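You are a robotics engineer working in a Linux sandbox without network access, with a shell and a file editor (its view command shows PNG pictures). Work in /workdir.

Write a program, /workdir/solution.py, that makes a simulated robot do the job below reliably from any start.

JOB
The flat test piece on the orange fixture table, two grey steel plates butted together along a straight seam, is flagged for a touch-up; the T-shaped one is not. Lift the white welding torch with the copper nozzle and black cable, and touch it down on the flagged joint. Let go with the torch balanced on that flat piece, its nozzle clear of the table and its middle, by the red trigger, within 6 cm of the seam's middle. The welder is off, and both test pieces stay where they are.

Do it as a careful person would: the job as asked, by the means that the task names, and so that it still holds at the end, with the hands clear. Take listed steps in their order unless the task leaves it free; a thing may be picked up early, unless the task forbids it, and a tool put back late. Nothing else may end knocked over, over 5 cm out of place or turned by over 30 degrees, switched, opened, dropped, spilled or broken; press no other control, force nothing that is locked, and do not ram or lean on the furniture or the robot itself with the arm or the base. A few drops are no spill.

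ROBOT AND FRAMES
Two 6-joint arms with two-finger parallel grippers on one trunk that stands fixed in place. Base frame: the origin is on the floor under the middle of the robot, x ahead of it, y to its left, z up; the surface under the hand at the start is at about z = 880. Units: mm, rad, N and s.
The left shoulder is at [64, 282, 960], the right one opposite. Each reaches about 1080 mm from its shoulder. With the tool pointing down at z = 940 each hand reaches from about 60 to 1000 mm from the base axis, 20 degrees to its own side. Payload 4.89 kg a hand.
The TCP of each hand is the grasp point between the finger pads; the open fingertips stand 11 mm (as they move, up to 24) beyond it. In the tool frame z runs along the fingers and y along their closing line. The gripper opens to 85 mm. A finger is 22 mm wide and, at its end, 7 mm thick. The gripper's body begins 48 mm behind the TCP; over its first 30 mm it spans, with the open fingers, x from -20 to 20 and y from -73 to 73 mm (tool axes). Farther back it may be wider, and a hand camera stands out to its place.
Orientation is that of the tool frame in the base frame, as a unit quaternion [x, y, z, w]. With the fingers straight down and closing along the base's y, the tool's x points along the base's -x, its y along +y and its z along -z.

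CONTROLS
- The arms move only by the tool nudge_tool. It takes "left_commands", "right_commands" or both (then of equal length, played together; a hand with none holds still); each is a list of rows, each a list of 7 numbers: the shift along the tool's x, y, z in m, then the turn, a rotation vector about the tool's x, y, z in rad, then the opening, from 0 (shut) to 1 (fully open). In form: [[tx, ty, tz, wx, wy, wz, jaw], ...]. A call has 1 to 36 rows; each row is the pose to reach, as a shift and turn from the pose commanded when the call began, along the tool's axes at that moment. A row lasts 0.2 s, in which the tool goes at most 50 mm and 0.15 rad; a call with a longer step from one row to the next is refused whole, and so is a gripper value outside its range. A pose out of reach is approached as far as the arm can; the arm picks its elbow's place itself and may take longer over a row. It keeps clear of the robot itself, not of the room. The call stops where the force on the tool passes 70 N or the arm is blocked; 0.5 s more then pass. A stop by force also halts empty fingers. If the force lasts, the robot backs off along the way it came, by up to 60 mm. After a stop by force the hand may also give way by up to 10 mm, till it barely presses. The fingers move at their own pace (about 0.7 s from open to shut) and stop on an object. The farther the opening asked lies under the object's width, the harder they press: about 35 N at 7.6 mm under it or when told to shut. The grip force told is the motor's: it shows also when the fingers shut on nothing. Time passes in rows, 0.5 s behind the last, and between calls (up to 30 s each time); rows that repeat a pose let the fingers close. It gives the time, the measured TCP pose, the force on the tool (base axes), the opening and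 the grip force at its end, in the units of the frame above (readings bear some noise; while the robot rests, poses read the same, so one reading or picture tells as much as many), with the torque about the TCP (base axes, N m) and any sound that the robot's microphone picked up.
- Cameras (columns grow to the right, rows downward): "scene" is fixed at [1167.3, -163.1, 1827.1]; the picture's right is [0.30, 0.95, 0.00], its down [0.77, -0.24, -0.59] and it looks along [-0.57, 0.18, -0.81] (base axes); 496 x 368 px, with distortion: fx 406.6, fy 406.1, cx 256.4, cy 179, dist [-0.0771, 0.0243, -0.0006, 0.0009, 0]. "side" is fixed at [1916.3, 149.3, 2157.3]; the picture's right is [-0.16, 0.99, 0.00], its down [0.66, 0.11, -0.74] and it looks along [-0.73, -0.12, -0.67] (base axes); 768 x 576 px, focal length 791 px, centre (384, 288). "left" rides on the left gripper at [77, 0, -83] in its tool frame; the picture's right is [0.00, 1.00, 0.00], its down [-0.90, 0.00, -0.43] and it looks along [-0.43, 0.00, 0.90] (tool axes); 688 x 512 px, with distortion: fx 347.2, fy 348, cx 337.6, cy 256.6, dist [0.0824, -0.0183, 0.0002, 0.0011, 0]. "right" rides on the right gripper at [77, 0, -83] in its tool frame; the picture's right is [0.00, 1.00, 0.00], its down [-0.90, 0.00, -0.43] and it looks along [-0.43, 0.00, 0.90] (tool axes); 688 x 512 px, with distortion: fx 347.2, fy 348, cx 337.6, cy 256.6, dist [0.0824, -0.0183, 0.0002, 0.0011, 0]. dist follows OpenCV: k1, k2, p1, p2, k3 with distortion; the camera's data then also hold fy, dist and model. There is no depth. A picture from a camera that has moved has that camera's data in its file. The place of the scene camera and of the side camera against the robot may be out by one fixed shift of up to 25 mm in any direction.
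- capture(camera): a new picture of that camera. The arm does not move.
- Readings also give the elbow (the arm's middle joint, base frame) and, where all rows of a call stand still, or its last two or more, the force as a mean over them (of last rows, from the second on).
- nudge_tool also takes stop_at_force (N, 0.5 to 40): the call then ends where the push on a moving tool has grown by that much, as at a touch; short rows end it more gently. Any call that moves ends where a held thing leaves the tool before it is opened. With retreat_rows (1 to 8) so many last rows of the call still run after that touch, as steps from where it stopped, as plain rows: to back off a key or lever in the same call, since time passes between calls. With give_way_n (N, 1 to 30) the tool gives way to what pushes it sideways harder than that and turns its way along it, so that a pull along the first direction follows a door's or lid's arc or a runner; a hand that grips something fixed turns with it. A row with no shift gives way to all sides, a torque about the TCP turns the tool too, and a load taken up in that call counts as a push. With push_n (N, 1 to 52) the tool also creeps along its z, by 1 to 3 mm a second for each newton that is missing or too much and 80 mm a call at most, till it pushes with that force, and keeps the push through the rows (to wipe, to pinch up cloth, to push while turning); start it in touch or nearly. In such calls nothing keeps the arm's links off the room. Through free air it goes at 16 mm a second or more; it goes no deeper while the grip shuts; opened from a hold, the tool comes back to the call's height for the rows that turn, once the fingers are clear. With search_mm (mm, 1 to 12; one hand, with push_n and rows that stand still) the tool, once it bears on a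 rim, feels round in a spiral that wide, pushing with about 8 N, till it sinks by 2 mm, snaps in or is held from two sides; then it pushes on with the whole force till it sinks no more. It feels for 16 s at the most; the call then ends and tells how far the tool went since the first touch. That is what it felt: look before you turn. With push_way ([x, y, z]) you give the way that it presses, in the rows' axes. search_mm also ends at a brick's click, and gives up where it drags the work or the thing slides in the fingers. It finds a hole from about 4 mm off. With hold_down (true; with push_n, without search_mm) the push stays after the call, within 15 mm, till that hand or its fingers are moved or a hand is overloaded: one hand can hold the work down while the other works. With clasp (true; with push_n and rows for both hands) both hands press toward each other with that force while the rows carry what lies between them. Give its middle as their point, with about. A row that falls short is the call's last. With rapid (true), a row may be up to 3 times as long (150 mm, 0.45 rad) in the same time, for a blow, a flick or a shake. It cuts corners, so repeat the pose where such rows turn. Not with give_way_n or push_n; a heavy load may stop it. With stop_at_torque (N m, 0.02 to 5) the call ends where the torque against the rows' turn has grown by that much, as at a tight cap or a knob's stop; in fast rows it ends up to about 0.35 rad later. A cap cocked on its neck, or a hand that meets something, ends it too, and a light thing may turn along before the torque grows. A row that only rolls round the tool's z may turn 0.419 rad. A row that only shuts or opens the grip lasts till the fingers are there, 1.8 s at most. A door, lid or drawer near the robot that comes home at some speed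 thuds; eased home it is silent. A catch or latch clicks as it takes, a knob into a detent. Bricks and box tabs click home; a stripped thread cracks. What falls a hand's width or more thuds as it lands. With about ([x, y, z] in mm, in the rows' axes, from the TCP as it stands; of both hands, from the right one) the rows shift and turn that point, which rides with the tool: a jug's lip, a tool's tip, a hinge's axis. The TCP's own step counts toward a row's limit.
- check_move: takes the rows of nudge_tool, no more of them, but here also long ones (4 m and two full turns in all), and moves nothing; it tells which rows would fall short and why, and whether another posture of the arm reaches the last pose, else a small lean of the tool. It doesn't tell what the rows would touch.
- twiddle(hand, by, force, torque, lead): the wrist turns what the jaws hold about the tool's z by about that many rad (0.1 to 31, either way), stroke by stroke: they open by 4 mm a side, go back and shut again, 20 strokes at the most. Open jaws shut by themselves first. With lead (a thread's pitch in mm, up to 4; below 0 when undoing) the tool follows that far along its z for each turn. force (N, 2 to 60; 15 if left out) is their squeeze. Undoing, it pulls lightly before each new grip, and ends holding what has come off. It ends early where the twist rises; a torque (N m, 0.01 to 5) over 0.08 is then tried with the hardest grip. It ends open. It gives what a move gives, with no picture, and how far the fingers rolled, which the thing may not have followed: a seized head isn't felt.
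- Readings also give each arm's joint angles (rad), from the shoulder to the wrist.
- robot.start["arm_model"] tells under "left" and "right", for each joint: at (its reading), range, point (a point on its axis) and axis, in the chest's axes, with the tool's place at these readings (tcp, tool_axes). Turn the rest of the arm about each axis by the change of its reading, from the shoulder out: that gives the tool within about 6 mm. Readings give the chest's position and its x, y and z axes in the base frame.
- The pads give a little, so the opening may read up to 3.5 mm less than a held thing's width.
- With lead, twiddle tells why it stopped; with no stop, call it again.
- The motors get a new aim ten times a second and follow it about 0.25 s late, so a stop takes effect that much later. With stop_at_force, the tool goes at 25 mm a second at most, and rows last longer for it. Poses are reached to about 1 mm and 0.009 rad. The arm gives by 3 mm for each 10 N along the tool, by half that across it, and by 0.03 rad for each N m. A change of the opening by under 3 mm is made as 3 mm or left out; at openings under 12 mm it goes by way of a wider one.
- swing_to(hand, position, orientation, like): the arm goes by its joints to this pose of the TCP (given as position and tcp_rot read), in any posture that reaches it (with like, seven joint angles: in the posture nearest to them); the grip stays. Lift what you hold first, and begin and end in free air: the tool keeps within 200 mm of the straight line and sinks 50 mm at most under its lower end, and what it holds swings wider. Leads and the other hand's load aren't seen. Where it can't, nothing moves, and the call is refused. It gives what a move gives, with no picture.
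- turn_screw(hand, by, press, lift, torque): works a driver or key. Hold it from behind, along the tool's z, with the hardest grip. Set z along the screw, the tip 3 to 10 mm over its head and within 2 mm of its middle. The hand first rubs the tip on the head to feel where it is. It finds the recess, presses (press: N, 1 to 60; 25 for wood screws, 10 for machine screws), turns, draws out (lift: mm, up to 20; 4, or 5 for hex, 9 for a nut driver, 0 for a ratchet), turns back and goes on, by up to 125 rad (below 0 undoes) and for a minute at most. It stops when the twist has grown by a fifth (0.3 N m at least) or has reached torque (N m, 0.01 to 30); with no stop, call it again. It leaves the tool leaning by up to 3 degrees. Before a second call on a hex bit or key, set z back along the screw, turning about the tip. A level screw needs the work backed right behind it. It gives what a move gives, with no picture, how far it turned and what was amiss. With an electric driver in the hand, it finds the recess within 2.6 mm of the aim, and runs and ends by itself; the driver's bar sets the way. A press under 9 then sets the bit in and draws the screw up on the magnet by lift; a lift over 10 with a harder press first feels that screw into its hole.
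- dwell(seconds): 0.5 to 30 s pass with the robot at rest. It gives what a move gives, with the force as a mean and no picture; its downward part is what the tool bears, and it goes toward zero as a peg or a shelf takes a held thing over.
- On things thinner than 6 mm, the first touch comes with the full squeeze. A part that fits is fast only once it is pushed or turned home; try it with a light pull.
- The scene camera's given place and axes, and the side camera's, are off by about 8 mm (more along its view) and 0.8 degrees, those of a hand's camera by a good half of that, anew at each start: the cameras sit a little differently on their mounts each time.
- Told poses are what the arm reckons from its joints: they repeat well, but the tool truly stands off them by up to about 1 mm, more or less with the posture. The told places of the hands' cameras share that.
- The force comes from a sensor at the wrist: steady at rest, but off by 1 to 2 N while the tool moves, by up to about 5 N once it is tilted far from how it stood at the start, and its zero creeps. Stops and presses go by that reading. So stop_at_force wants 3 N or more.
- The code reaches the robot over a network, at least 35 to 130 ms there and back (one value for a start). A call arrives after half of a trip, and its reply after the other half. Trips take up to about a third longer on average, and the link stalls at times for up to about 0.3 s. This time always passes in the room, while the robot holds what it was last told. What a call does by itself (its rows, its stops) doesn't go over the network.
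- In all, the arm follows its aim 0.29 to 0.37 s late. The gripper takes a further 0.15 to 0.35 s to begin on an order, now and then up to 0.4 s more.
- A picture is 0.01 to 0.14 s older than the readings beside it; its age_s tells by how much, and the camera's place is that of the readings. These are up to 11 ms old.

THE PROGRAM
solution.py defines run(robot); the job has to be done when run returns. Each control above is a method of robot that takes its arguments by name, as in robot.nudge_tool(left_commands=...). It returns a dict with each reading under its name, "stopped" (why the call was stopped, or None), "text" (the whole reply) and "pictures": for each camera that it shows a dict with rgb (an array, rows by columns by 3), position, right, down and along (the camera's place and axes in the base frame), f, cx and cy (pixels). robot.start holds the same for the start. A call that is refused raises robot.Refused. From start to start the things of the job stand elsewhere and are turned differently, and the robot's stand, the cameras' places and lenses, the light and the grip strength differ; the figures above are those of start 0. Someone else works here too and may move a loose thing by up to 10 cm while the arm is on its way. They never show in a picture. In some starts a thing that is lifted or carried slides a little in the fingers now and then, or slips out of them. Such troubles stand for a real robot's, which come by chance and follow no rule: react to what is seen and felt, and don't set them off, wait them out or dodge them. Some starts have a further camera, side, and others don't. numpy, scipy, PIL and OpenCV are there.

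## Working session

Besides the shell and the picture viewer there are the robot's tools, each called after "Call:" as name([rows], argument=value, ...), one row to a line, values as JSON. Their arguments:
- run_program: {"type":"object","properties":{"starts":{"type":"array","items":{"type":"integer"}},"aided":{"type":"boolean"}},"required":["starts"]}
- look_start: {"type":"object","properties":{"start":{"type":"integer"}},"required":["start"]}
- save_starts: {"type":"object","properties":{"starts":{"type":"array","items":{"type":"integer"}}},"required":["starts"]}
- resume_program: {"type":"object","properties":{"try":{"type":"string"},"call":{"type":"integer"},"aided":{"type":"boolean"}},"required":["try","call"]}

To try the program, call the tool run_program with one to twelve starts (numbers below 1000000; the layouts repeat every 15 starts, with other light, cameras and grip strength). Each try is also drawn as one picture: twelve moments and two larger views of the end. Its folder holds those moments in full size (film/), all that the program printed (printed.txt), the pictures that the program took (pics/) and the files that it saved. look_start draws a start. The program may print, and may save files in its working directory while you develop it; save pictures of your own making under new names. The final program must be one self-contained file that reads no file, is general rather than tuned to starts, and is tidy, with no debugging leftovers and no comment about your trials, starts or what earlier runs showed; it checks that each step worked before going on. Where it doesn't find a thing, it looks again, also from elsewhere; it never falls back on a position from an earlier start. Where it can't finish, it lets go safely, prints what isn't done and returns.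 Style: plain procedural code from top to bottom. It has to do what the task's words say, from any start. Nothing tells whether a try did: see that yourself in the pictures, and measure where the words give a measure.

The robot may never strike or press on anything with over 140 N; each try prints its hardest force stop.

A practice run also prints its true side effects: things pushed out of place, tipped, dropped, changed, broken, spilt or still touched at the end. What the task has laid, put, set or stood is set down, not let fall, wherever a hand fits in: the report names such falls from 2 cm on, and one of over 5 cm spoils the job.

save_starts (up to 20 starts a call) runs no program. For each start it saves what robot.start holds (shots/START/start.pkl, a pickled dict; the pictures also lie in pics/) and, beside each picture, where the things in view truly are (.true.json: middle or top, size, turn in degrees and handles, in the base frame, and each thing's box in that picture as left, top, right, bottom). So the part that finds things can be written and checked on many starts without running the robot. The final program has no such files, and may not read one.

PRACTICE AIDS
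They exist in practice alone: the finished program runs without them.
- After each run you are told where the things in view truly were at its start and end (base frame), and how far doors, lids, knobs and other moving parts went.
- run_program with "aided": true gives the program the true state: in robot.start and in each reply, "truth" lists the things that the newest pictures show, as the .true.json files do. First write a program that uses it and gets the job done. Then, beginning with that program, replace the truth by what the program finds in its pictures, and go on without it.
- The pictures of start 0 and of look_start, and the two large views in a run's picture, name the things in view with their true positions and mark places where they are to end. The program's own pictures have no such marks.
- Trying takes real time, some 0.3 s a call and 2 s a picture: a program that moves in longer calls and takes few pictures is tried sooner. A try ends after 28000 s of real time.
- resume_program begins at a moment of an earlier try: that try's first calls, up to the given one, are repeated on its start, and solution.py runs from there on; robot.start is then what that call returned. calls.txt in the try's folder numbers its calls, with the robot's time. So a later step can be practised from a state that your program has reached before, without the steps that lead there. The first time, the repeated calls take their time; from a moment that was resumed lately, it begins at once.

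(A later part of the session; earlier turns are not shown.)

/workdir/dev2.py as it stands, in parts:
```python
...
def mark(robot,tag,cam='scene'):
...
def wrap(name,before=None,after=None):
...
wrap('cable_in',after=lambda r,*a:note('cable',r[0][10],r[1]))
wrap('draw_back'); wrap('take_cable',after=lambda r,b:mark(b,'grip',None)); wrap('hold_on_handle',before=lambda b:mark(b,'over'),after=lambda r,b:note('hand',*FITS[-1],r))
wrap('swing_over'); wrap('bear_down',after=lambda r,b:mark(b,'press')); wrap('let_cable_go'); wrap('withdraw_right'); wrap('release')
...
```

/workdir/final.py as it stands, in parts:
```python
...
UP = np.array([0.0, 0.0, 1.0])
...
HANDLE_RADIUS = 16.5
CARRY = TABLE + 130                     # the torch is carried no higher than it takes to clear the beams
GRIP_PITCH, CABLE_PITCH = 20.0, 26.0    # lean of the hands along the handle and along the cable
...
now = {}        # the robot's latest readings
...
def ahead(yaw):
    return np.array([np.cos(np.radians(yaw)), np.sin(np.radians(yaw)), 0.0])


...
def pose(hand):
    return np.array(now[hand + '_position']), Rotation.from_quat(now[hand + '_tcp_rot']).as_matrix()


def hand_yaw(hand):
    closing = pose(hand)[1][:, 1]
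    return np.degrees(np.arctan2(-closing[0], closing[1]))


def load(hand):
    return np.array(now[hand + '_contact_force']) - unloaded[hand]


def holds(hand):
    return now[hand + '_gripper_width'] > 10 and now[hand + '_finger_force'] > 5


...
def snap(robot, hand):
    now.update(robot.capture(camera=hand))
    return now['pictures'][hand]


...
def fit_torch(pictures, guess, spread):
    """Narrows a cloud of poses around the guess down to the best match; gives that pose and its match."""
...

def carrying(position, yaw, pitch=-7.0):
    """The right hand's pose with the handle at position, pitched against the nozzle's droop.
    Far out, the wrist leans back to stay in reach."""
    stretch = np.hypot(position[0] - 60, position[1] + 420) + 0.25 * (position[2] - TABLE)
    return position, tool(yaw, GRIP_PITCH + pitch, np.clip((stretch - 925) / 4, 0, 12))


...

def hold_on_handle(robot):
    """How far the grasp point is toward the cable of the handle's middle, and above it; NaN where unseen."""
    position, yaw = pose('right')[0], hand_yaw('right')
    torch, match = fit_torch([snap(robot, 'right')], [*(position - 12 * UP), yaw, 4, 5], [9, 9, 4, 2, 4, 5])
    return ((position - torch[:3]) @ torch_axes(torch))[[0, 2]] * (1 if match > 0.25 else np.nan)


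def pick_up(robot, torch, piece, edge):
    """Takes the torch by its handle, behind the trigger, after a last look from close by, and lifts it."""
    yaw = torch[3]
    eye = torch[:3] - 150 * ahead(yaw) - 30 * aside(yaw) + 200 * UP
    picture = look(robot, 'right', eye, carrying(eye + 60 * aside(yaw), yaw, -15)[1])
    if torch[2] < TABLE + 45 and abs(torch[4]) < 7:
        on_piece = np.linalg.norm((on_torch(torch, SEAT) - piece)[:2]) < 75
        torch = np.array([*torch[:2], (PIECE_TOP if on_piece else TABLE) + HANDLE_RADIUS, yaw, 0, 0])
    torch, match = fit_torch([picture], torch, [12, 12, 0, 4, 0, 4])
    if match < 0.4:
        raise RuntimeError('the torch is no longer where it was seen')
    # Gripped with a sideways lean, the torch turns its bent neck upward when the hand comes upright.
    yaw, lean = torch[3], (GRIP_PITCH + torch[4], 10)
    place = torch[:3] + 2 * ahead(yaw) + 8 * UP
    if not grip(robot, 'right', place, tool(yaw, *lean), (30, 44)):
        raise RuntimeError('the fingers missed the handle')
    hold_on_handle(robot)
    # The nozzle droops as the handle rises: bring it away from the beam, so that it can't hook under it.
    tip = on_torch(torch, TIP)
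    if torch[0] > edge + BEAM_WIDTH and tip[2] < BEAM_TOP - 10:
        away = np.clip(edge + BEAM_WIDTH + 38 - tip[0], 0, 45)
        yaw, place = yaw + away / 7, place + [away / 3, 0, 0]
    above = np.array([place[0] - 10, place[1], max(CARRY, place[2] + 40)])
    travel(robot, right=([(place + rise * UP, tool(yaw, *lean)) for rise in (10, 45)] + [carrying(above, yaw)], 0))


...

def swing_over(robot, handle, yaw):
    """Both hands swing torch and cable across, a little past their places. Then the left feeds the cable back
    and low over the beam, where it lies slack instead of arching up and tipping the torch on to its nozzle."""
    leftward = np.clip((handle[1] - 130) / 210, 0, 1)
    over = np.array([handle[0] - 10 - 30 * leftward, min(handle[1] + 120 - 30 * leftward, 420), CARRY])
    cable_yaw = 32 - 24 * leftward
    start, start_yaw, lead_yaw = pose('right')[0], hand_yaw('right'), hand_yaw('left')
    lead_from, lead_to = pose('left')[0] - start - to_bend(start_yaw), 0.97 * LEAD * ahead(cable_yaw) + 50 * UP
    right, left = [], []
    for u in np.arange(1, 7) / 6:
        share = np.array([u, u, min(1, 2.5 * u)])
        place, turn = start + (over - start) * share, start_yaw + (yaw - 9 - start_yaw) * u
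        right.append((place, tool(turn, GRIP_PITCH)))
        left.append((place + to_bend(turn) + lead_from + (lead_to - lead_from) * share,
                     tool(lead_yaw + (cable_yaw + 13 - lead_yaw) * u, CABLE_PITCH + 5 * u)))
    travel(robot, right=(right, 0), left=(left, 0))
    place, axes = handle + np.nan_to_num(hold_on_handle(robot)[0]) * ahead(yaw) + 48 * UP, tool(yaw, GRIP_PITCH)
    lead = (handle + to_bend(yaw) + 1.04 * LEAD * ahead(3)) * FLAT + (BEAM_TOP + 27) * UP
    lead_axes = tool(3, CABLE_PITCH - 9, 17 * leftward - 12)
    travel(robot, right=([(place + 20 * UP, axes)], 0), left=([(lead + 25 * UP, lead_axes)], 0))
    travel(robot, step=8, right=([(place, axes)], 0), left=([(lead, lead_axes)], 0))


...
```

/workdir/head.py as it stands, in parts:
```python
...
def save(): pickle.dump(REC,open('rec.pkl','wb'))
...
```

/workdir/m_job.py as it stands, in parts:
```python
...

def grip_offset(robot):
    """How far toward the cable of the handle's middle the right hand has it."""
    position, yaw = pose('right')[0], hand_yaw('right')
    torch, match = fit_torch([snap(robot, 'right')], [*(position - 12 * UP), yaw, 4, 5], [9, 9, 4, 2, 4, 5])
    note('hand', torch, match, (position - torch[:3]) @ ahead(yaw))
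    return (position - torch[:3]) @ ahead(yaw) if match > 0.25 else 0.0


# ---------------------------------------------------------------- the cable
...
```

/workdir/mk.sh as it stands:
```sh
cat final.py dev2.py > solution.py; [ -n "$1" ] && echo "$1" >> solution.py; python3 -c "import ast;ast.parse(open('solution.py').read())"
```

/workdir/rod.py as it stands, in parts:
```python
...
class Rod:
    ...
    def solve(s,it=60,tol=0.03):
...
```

```bash
cd /workdir && for d in runs/042*; do echo $d; grep -E "^(way|over|hand|press|free|rest|fault)" $d/log.txt | sed -E 's/ c[0-9]+ t[0-9]+//; s/ w[0-9]+//g' | cut -c1-170; done
```

```text
runs/042_start102
over   R 964,-134,909 F -8.4,-1.8,9.8 T 966,-135,896 ypr 79.1,0.0,0.0 clr 6 nz 896 s1 sag13 g38
hand 967,-139,903,79,2,-5 0.45 5,6
way    R 970,-135,909 F -5.1,-2.6,0.2 T 973,-137,897 ypr 80.3,0.3,-0.0 clr 6 nz 896 s1 sag12 g38
way    R 970,-135,950 F 1.2,-1.4,-11.3 T 973,-137,936 ypr 81.2,5.8,0.0 clr 21 nz 913 s3 sag14 g37
way    R 959,-135,1010 F 1.3,-0.9,-12.2 T 962,-139,996 ypr 80.7,-1.1,-1.7 clr 109 nz 999 s3 sag14 g38
way    R 911,-121,1011 F 3.4,0.2,-11.7 T 911,-124,997 ypr 71.2,-1.2,7.5 clr 120 nz 1007 s3 sag14 g38
way    R 867,-97,1012 F 5.5,-0.2,-8.5 T 865,-100,998 ypr 61.3,-0.2,10.4 clr 119 nz 1006 s3 sag14 g38
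way    R 827,-65,1008 F 2.5,0.0,-11.5 T 825,-67,994 ypr 52.4,-0.2,10.4 clr 115 nz 1002 s3 sag14 g38
way    R 798,-26,1010 F 3.2,0.4,-10.9 T 795,-29,996 ypr 42.0,-0.1,10.9 clr 117 nz 1004 s4 sag14 g38
way    R 775,18,1010 F 3.7,0.3,-11.1 T 772,16,995 ypr 32.6,-0.1,10.9 clr 116 nz 1003 s4 sag15 g38
way    R 596,30,1011 F 11.6,0.2,-12.0 T 592,29,996 ypr 27.9,0.3,10.4 clr 115 nz 1002 s4 sag15 g38
way    R 410,38,992 F 12.1,-0.2,-10.9 T 408,37,977 ypr 27.8,6.7,10.9 clr 68 nz 958 s4 sag14 g38
over   R 410,38,992 F 12.1,-0.2,-10.9 T 408,37,977 ypr 27.8,6.7,10.9 clr 68 nz 958 s4 sag14 g38
hand 406,35,980,29,4,3 0.38 6,12
way    R 430,68,999 F 5.1,-0.9,-10.9 L 968,193,1032 F -0.3,-7.0,1.6 T 429,67,983 ypr 34.2,6.9,10.4 clr 73 nz 963 s4 sag15 g38
way    R 457,98,1007 F 1.9,-0.7,-11.1 L 973,282,1051 F 8.0,-7.2,1.5 T 455,96,992 ypr 39.1,7.6,10.3 clr 79 nz 969 s4 sag15 g37
way    R 482,127,1009 F 1.3,-0.9,-11.3 L 970,363,1061 F 11.7,-9.2,1.9 T 480,125,990 ypr 44.8,16.6,9.8 clr 38 nz 932 s8 sag17 g38
way    R 506,156,1010 F 1.1,-1.2,-9.7 L 965,445,1062 F 12.4,-11.4,2.8 T 504,154,992 ypr 49.6,17.2,10.4 clr 38 nz 932 s7 sag16 g38
way    R 530,186,1010 F 1.4,-0.8,-10.1 L 959,524,1060 F 12.3,-13.8,2.5 T 528,184,992 ypr 55.0,17.4,10.3 clr 37 nz 931 s8 sag16 g38
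way    R 553,214,1010 F 4.8,1.9,-9.1 L 951,602,1059 F 10.1,-17.1,1.8 T 552,213,991 ypr 60.4,17.0,9.8 clr 37 nz 931 s7 sag17 g37
over   R 553,214,1010 F 4.8,1.9,-9.1 L 951,602,1059 F 10.1,-17.1,1.8 T 552,213,991 ypr 60.4,17.0,9.8 clr 37 nz 931 s7 sag17 g37
hand 551,205,991,61,18,16 0.40 15,13
press  R 568,110,918 F 1.1,2.9,9.4 L 972,411,989 F 18.4,4.5,22.5 T 568,109,906 ypr 69.4,0.1,9.1 clr 25 nz 912 s2 sag12 g38 d 27
free   T 570,109,905 ypr 65.7,0.5,0.0 clr 13 nz 903 d 26
rest 568,108,903,66,-2,-4 0.66 clr 14,14,7 None
runs/042_start110
over   R 916,-132,909 F -6.1,-1.5,10.7 T 918,-136,896 ypr 79.5,0.0,0.0 clr 6 nz 896 s4 sag13 g23
hand 925,-132,894,78,-1,-2 0.46 -2,16
way    R 923,-132,909 F -5.8,-1.6,1.6 T 925,-136,897 ypr 81.3,0.1,-0.6 clr 6 nz 896 s4 sag12 g23
way    R 925,-132,949 F 0.9,-0.5,-11.5 T 927,-136,934 ypr 81.9,8.2,0.6 clr 9 nz 902 s6 sag14 g23
way    R 913,-132,1011 F 2.4,0.2,-12.5 T 913,-138,996 ypr 81.2,0.9,8.0 clr 110 nz 998 s6 sag14 g23
way    R 863,-118,1010 F 3.7,1.2,-11.8 T 862,-124,995 ypr 71.4,0.8,10.4 clr 112 nz 999 s6 sag14 g22
way    R 817,-95,1010 F 2.7,0.4,-11.9 T 815,-100,995 ypr 62.3,1.6,10.4 clr 108 nz 996 s6 sag15 g22
way    R 779,-63,1010 F 3.6,0.4,-12.0 T 776,-68,995 ypr 52.1,1.3,10.4 clr 109 nz 997 s6 sag15 g23
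way    R 748,-26,1010 F 3.2,0.0,-11.9 T 744,-30,995 ypr 41.9,1.3,10.4 clr 110 nz 997 s6 sag15 g23
way    R 725,18,1010 F 3.6,0.4,-11.5 T 720,14,994 ypr 32.8,2.5,11.0 clr 104 nz 992 s7 sag15 g23
way    R 571,29,1011 F 13.9,1.0,-12.5 T 566,26,996 ypr 27.5,2.0,10.4 clr 107 nz 995 s6 sag14 g23
way    R 409,39,991 F 11.1,0.6,-11.2 T 406,36,975 ypr 28.2,8.5,11.0 clr 59 nz 949 s6 sag14 g23
over   R 409,39,991 F 11.1,0.6,-11.2 T 406,36,975 ypr 28.2,8.5,11.0 clr 59 nz 949 s6 sag14 g23
hand 413,35,974,29,10,-8 0.47 1,17
way    R 430,90,998 F 8.0,1.0,-10.6 L 966,218,1022 F -4.3,-5.7,2.1 T 427,87,982 ypr 35.8,9.2,10.4 clr 62 nz 953 s7 sag15 g23
way    R 454,142,1007 F 3.9,0.7,-10.7 L 964,329,1048 F 5.2,-6.2,-1.2 T 451,139,991 ypr 43.0,9.3,10.4 clr 70 nz 961 s7 sag15 g23
way    R 478,193,1010 F 3.3,1.1,-10.7 L 956,434,1060 F 7.4,-9.0,-1.2 T 475,190,993 ypr 50.3,10.5,10.4 clr 68 nz 959 s7 sag15 g23
way    R 500,244,1009 F 1.9,0.9,-10.7 L 944,536,1060 F 6.3,-8.0,0.0 T 498,240,992 ypr 57.6,9.9,10.4 clr 69 nz 960 s8 sag16 g23
way    R 525,296,1009 F 0.4,0.0,-10.5 L 930,636,1058 F 5.1,-3.9,-1.5 T 524,292,992 ypr 64.5,10.9,10.4 clr 65 nz 956 s7 sag16 g23
way    R 547,348,1010 F 0.7,0.0,-10.9 L 914,725,1058 F 7.9,-7.7,-4.0 T 547,344,992 ypr 71.7,13.4,9.8 clr 53 nz 946 s8 sag16 g22
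over   R 547,348,1010 F 0.7,0.0,-10.9 L 914,725,1058 F 7.9,-7.7,-4.0 T 547,344,992 ypr 71.7,13.4,9.8 clr 53 nz 946 s8 sag16 g22
hand 555,350,985,71,12,14 0.46 2,23
press  R 573,247,918 F -0.8,1.9,12.1 L 918,584,977 F 1.6,-3.1,1.0 T 573,243,905 ypr 81.3,-0.3,8.0 clr 24 nz 912 s4 sag13 g23 d 28
free   T 572,242,906 ypr 80.4,1.7,-0.6 clr 8 nz 899 d 26
rest 575,237,894,80,-0,-4 0.70 clr 10,11,10 None
```

```bash
cd /workdir && python3 - <<'E'
import pickle,json,glob
from PIL import Image
R=pickle.load(open('runs/042_start110/rec.pkl','rb'))
seen=set()
for e in R:
    for k,t in (e.get('T') or {}).items():
        if k not in seen and ('pusher pad' in k or 'beam' in k or 'T-joint' in k): seen.add(k); print(k,t['centre'],t.get('size'))
fs=sorted(glob.glob('runs/042_start110/pics/*_right.png'))
print(fs)
W=Image.new('RGB',(1376,512))
W.paste(Image.open(fs[2]),(0,0)); W.paste(Image.open(fs[3]),(688,0)); W.save('/tmp/a.png')
E
```

```text
side pusher pad [807.0, 425.0, 930.0] None
T-joint test piece [495.0, 390.0, 902.0] [100.0, 80.0, 45.0]
steel beam workpiece [722.0, 215.0, 925.0] [1830.0, 120.0, 50.0]
end pusher pad [687.0, -715.0, 929.0] None
['runs/042_start110/pics/000_right.png', 'runs/042_start110/pics/002_right.png', 'runs/042_start110/pics/015_right.png', 'runs/042_start110/pics/017_right.png', 'runs/042_start110/pics/020_right.png', 'runs/042_start110/pics/026_right.png', 'runs/042_start110/pics/048_right.png', 'runs/042_start110/pics/074_right.png', 'runs/042_start110/pics/099_right.png', 'runs/042_start110/pics/101_right.png']
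```

View /tmp/a.png

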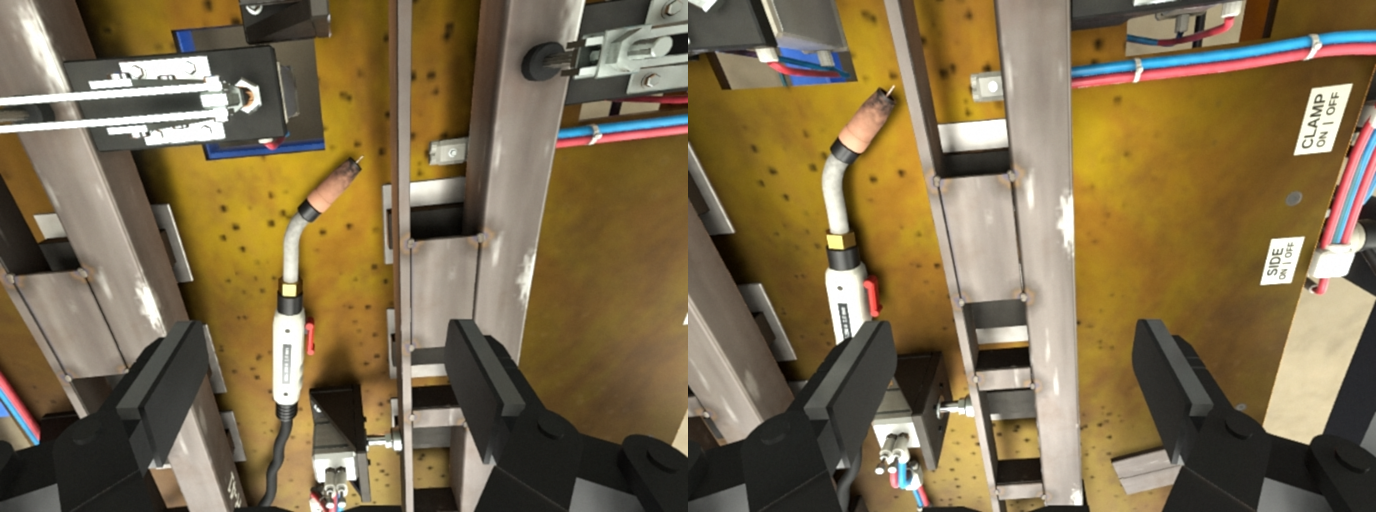

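```bash
cd /workdir && python3 - <<'E'
import json,numpy as np,cv2
def ray(f,u,v):
    j=json.load(open(f)); K=np.array([[j['f'],0,j['cx']],[0,j['fy'],j['cy']],[0,0,1]])
    x,y=cv2.undistortPoints(np.array([[[u,v]]],float),K,np.array(j['dist']))[0,0]
    d=x*np.array(j['right'])+y*np.array(j['down'])+j['along']; return np.array(j['position']),d/np.linalg.norm(d)
def tri(a,b):
    A=0;B=0
    for f,(u,v) in (('015',a),('017',b)):
        p,d=ray(f'runs/042_start110/pics/{f}_right.json',u,v); M=np.eye(3)-np.outer(d,d); A=A+M;B=B+M@p
    return np.linalg.solve(A,B).round()
print('fitting',tri((329,488),(191,461)),tri((340,487),(205,458)),'body',tri((313,457),(183,425)),'bracket',tri((358,389),(252,354)),'beam',tri((411,243),(248,181)))
E
```

```text
fitting [875. -41. 984.] [863. -37. 980.] body [892. -54. 955.] bracket [835. -71. 875.] beam [ 777. -308.  945.]
```

```bash
cd /workdir && python3 - <<'E'
s=open('final.py').read()
def rep(a,b):
    global s
    assert s.count(a)==1,a
    s=s.replace(a,b)
a=s.index('def hold_on_handle'); b=s.index('def pick_up'); s=s[:a]+s[b:]
rep("    hold_on_handle(robot)\n    # The nozzle","    # The nozzle")
rep("            hold_on_handle(robot)\n","")
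rep("np.nan_to_num(hold_on_handle(robot)[0])","grip_offset(robot)")
rep("def swing_over(",'''def grip_offset(robot):
    """How far toward the cable of the handle's middle the right hand has it by now."""
    position, yaw = pose('right')[0], hand_yaw('right')
    torch, match = fit_torch([snap(robot, 'right')], [*(position - 12 * UP), yaw, 8, 5], [9, 9, 4, 2, 5, 5])
    return (position - torch[:3]) @ ahead(yaw) if match > 0.25 else 0.0


def swing_over(''')
rep("pitch=-7.0","pitch=-3.5")
rep("the torch is carried no higher than it takes to clear the beams","the torch is carried no higher than it takes to clear the fixture")
open('final.py','w').write(s)
d=open('dev2.py').read()
d=d.replace("wrap('hold_on_handle',","wrap('grip_offset',").replace("wrap('draw_back')","wrap('draw_back',after=lambda r,b,*a:mark(b,'stage'))")
open('dev2.py','w').write(d)
E
cat > x_way.py <<'E'
_travel=travel
def travel(robot,step=20.0,stop_at_force=None,**ways):
    if holds('right') and list(ways)==['right'] and len(ways['right'][0])>5:
        pts=[pose('right')]+ways['right'][0]
        for a,b in list(zip(pts,pts[1:]))[:4]:
            for u in (1/3,2/3,1):
                _travel(robot,right=([(a[0]+u*(b[0]-a[0]),a[1]@(Rotation.from_matrix(a[1].T@b[1])**u).as_matrix())],0)); mark(robot,'way')
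        raise SystemExit
    else: _travel(robot,step,stop_at_force,**ways)
_run2=run
def run(robot):
    try: _run2(robot)
    except SystemExit: pass
E
cat final.py dev2.py x_way.py > solution.py
```

```text
(no output)
```

Call:
run_program(starts=[102,110], aided=true)

```text
start 102: the program ran to its end; ended at 56 s after 44 calls; force stops 0; side effects: torch is still touched; picture: runs/043_start102/film.png
truly, at the start (base frame, mm): welding torch middle [919.0, -213.0, 896.0], turned -50.0 degrees; butt joint test piece middle [526.0, 29.0, 884.0], turned -143.0 degrees; clamp piston rod middle [590.0, -435.0, 968.0], slid to -0.1 (shut -4.0, open 50.0); toggle clamp arm middle [681.0, -435.0, 1013.0], turned to -0.1 degrees (shut -3.0, open 78.0); steel beam workpiece middle [771.0, 215.0, 925.0], turned -90.0 degrees; clamp valve lever middle [359.0, -306.0, 848.0], turned to 50.0 degrees (shut -50.0, open 50.0); T-joint test piece middle [545.0, 390.0, 902.0], turned -90.0 degrees; side pusher valve lever middle [359.0, -151.0, 848.0], turned to 50.0 degrees (shut -50.0, open 50.0); end pusher valve lever middle [359.0, -499.0, 848.0], turned to -50.0 degrees (shut -50.0, open 50.0); side pusher pad middle [857.0, -35.0, 930.0], slid to 1.0 (shut -22.0, open 3.0)
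truly, at the end (base frame, mm): welding torch middle [717.0, -61.0, 997.0], turned -88.0 degrees; butt joint test piece middle [526.0, 29.0, 884.0], turned -143.0 degrees; welding torch trigger middle [749.0, -38.0, 998.0], slid to -0.0 (shut 0.0, open 4.0); side pusher pad middle [857.0, -35.0, 930.0], slid to 1.0 (shut -22.0, open 3.0); welding torch nozzle middle [603.0, -149.0, 992.0], turned -88.0 degrees; steel beam workpiece middle [771.0, 215.0, 925.0], turned -90.0 degrees; toggle clamp arm middle [681.0, 795.0, 1013.0], turned to -0.1 degrees (shut -3.0, open 78.0); clamp piston rod middle [590.0, 795.0, 968.0], slid to -0.1 (shut -4.0, open 50.0); T-joint test piece middle [545.0, 390.0, 902.0], turned -90.0 degrees; steel beam workpiece middle [1121.0, 215.0, 925.0], turned -90.0 degrees; side pusher pad middle [1207.0, -35.0, 930.0], slid to 1.0 (shut -22.0, open 3.0); side pusher pad middle [857.0, 425.0, 930.0], slid to 1.0 (shut -22.0, open 3.0); toggle clamp arm middle [681.0, -435.0, 1013.0], turned to -0.1 degrees (shut -3.0, open 78.0); clamp piston rod middle [940.0, -435.0, 968.0], slid to -0.1 (shut -4.0, open 50.0); side pusher pad middle [857.0, 870.0, 930.0], slid to 1.0 (shut -22.0, open 3.0)
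truly, parts that move: clamp piston rod slides from -4 (shut) to 50 (open) mm: -0.1 at the start, -0.1 to -0.1 on the way, -0.1 at the end; toggle clamp arm turns from -3 (shut) to 78 (open) degrees: -0.1 at the start, -0.1 to -0.1 on the way, -0.1 at the end; clamp valve lever turns from -50 (shut) to 50 (open) degrees: 50 at the start, 50 to 50 on the way, 50 at the end; side pusher valve lever turns from -50 (shut) to 50 (open) degrees: 50 at the start, 50 to 50 on the way, 50 at the end; end pusher valve lever turns from -50 (shut) to 50 (open) degrees: -50 at the start, -50 to -50 on the way, -50 at the end; side pusher pad slides from -22 (shut) to 3 (open) mm: 1 at the start, 0.9 to 1 on the way, 1 at the end; toggle clamp arm turns from -3 (shut) to 78 (open) degrees: -0.1 at the start, -0.1 to -0.1 on the way, -0.1 at the end; toggle clamp arm turns from -3 (shut) to 78 (open) degrees: -0.1 at the start, -0.1 to -0.1 on the way, -0.1 at the end

start 110: the program ran to its end; ended at 57 s after 44 calls; force stops 0; side effects: torch is still touched; picture: runs/043_start110/film.png
truly, at the start (base frame, mm): welding torch middle [869.0, -214.0, 896.0], turned -50.0 degrees; butt joint test piece middle [550.0, 171.0, 884.0], turned -162.0 degrees; clamp piston rod middle [540.0, -435.0, 968.0], slid to -0.1 (shut -4.0, open 50.0); toggle clamp arm middle [630.0, -435.0, 1013.0], turned to -0.1 degrees (shut -3.0, open 78.0); T-joint test piece middle [495.0, 390.0, 902.0], turned -90.0 degrees; steel beam workpiece middle [722.0, 215.0, 925.0], turned -90.0 degrees; side pusher valve lever middle [309.0, -151.0, 848.0], turned to 50.0 degrees (shut -50.0, open 50.0); clamp valve lever middle [309.0, -306.0, 848.0], turned to 50.0 degrees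 (shut -50.0, open 50.0); side pusher pad middle [807.0, -35.0, 930.0], slid to 1.0 (shut -22.0, open 3.0); welding torch nozzle middle [834.0, -353.0, 896.0], turned -50.0 degrees; welding torch trigger middle [880.0, -175.0, 896.0], slid to -0.0 (shut 0.0, open 4.0); side pusher pad middle [807.0, 425.0, 930.0], slid to 1.0 (shut -22.0, open 3.0)
truly, at the end (base frame, mm): welding torch middle [668.0, -65.0, 991.0], turned -88.0 degrees; butt joint test piece middle [550.0, 171.0, 884.0], turned -162.0 degrees; welding torch trigger middle [700.0, -42.0, 994.0], slid to -0.0 (shut 0.0, open 4.0); side pusher pad middle [807.0, -35.0, 930.0], slid to 1.0 (shut -22.0, open 3.0); welding torch nozzle middle [555.0, -153.0, 980.0], turned -88.0 degrees; toggle clamp arm middle [631.0, 795.0, 1013.0], turned to -0.1 degrees (shut -3.0, open 78.0); steel beam workpiece middle [722.0, 215.0, 925.0], turned -90.0 degrees; clamp piston rod middle [540.0, 795.0, 968.0], slid to -0.1 (shut -4.0, open 50.0); side pusher pad middle [807.0, 425.0, 930.0], slid to 1.0 (shut -22.0, open 3.0); steel beam workpiece middle [1072.0, 215.0, 925.0], turned -90.0 degrees; T-joint test piece middle [495.0, 390.0, 902.0], turned -90.0 degrees; toggle clamp arm middle [630.0, -435.0, 1013.0], turned to -0.1 degrees (shut -3.0, open 78.0); clamp piston rod middle [890.0, -435.0, 968.0], slid to -0.1 (shut -4.0, open 50.0)
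truly, parts that move: clamp piston rod slides from -4 (shut) to 50 (open) mm: -0.1 at the start, -0.1 to -0.1 on the way, -0.1 at the end; toggle clamp arm turns from -3 (shut) to 78 (open) degrees: -0.1 at the start, -0.1 to -0.1 on the way, -0.1 at the end; side pusher valve lever turns from -50 (shut) to 50 (open) degrees: 50 at the start, 50 to 50 on the way, 50 at the end; clamp valve lever turns from -50 (shut) to 50 (open) degrees: 50 at the start, 50 to 50 on the way, 50 at the end; side pusher pad slides from -22 (shut) to 3 (open) mm: 1 at the start, 0.9 to 1 on the way, 1 at the end; welding torch trigger slides from 0 (shut) to 4 (open) mm: -0 at the start, -0 to -0 on the way, -0 at the end; toggle clamp arm turns from -3 (shut) to 78 (open) degrees: -0.1 at the start, -0.1 to -0.1 on the way, -0.1 at the end; toggle clamp arm turns from -3 (shut) to 78 (open) degrees: -0.1 at the start, -0.1 to -0.1 on the way, -0.1 at the end
```

```bash
cd /workdir && for d in runs/043*; do echo $d; grep -E "^(way|over|hand|press|free|rest|fault)" $d/log.txt | sed -E 's/ c[0-9]+ t[0-9]+//; s/ w[0-9]+//g; s/ nz.*sag/ sag/' | cut -c1-170; done
```

```text
runs/043_start102
way    R 944,-131,1006 F 1.6,-0.7,-12.3 T 946,-132,992 ypr 77.3,2.5,1.1 clr 92 sag14 g38
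way    R 929,-126,1008 F 2.1,-0.8,-11.4 T 930,-127,994 ypr 74.0,3.1,4.6 clr 95 sag14 g37
way    R 912,-120,1010 F 3.1,-0.2,-11.4 T 913,-121,996 ypr 70.9,2.5,6.9 clr 102 sag14 g38
way    R 899,-113,1010 F 3.1,0.6,-11.5 T 899,-114,996 ypr 67.3,2.8,8.7 clr 102 sag14 g38
way    R 883,-105,1010 F 4.0,0.6,-11.4 T 883,-106,995 ypr 64.3,2.4,9.2 clr 104 sag15 g38
way    R 868,-96,1009 F 2.3,-0.1,-11.5 T 868,-97,995 ypr 61.5,2.8,10.4 clr 103 sag14 g38
way    R 856,-86,1011 F 2.6,-0.1,-11.2 T 856,-87,997 ypr 57.8,2.8,10.3 clr 105 sag14 g38
way    R 844,-75,1010 F 2.5,-0.1,-11.5 T 843,-76,996 ypr 54.8,2.3,10.4 clr 106 sag14 g38
way    R 831,-64,1010 F 2.6,-0.3,-11.4 T 830,-65,996 ypr 51.9,2.5,9.8 clr 105 sag14 g38
way    R 821,-53,1010 F 2.4,-0.3,-11.6 T 820,-53,996 ypr 48.4,2.3,10.4 clr 106 sag14 g37
way    R 811,-38,1009 F 1.9,-0.4,-11.7 T 810,-39,994 ypr 45.0,2.5,10.4 clr 103 sag15 g37
way    R 800,-26,1010 F 1.9,0.2,-11.3 T 799,-27,996 ypr 41.6,2.8,10.4 clr 104 sag14 g38
runs/043_start110
way    R 899,-128,1007 F 2.3,-0.1,-12.1 T 898,-133,991 ypr 77.4,5.5,9.7 clr 87 sag15 g23
way    R 883,-123,1007 F 2.8,0.2,-12.0 T 882,-129,991 ypr 74.2,5.6,10.4 clr 87 sag15 g23
way    R 866,-117,1010 F 3.1,0.6,-12.2 T 865,-123,994 ypr 70.7,5.1,10.4 clr 92 sag15 g23
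way    R 852,-111,1010 F 2.2,0.1,-11.7 T 850,-116,994 ypr 68.1,5.7,10.9 clr 90 sag15 g22
way    R 837,-102,1010 F 2.7,0.2,-11.7 T 836,-107,994 ypr 64.2,5.4,11.0 clr 91 sag15 g23
way    R 822,-95,1010 F 2.8,0.2,-11.9 T 820,-100,994 ypr 61.4,5.7,11.0 clr 90 sag15 g23
way    R 810,-85,1009 F 2.7,0.4,-11.7 T 807,-89,994 ypr 58.1,5.7,11.0 clr 90 sag15 g23
way    R 797,-74,1010 F 2.4,0.2,-11.9 T 795,-78,994 ypr 54.8,5.4,11.0 clr 91 sag15 g23
way    R 784,-64,1010 F 3.0,0.2,-11.6 T 781,-69,995 ypr 51.7,5.5,11.0 clr 92 sag14 g23
way    R 774,-50,1010 F 2.7,-0.3,-11.9 T 770,-55,994 ypr 48.3,5.7,10.9 clr 90 sag15 g23
way    R 764,-39,1010 F 2.8,0.4,-11.9 T 760,-43,994 ypr 45.1,5.5,10.9 clr 91 sag15 g22
way    R 754,-26,1010 F 3.0,0.4,-11.6 T 751,-30,994 ypr 41.9,5.4,10.9 clr 91 sag15 g23
```

```bash
cd /workdir && sh mk.sh
```

```text
(no output)
```

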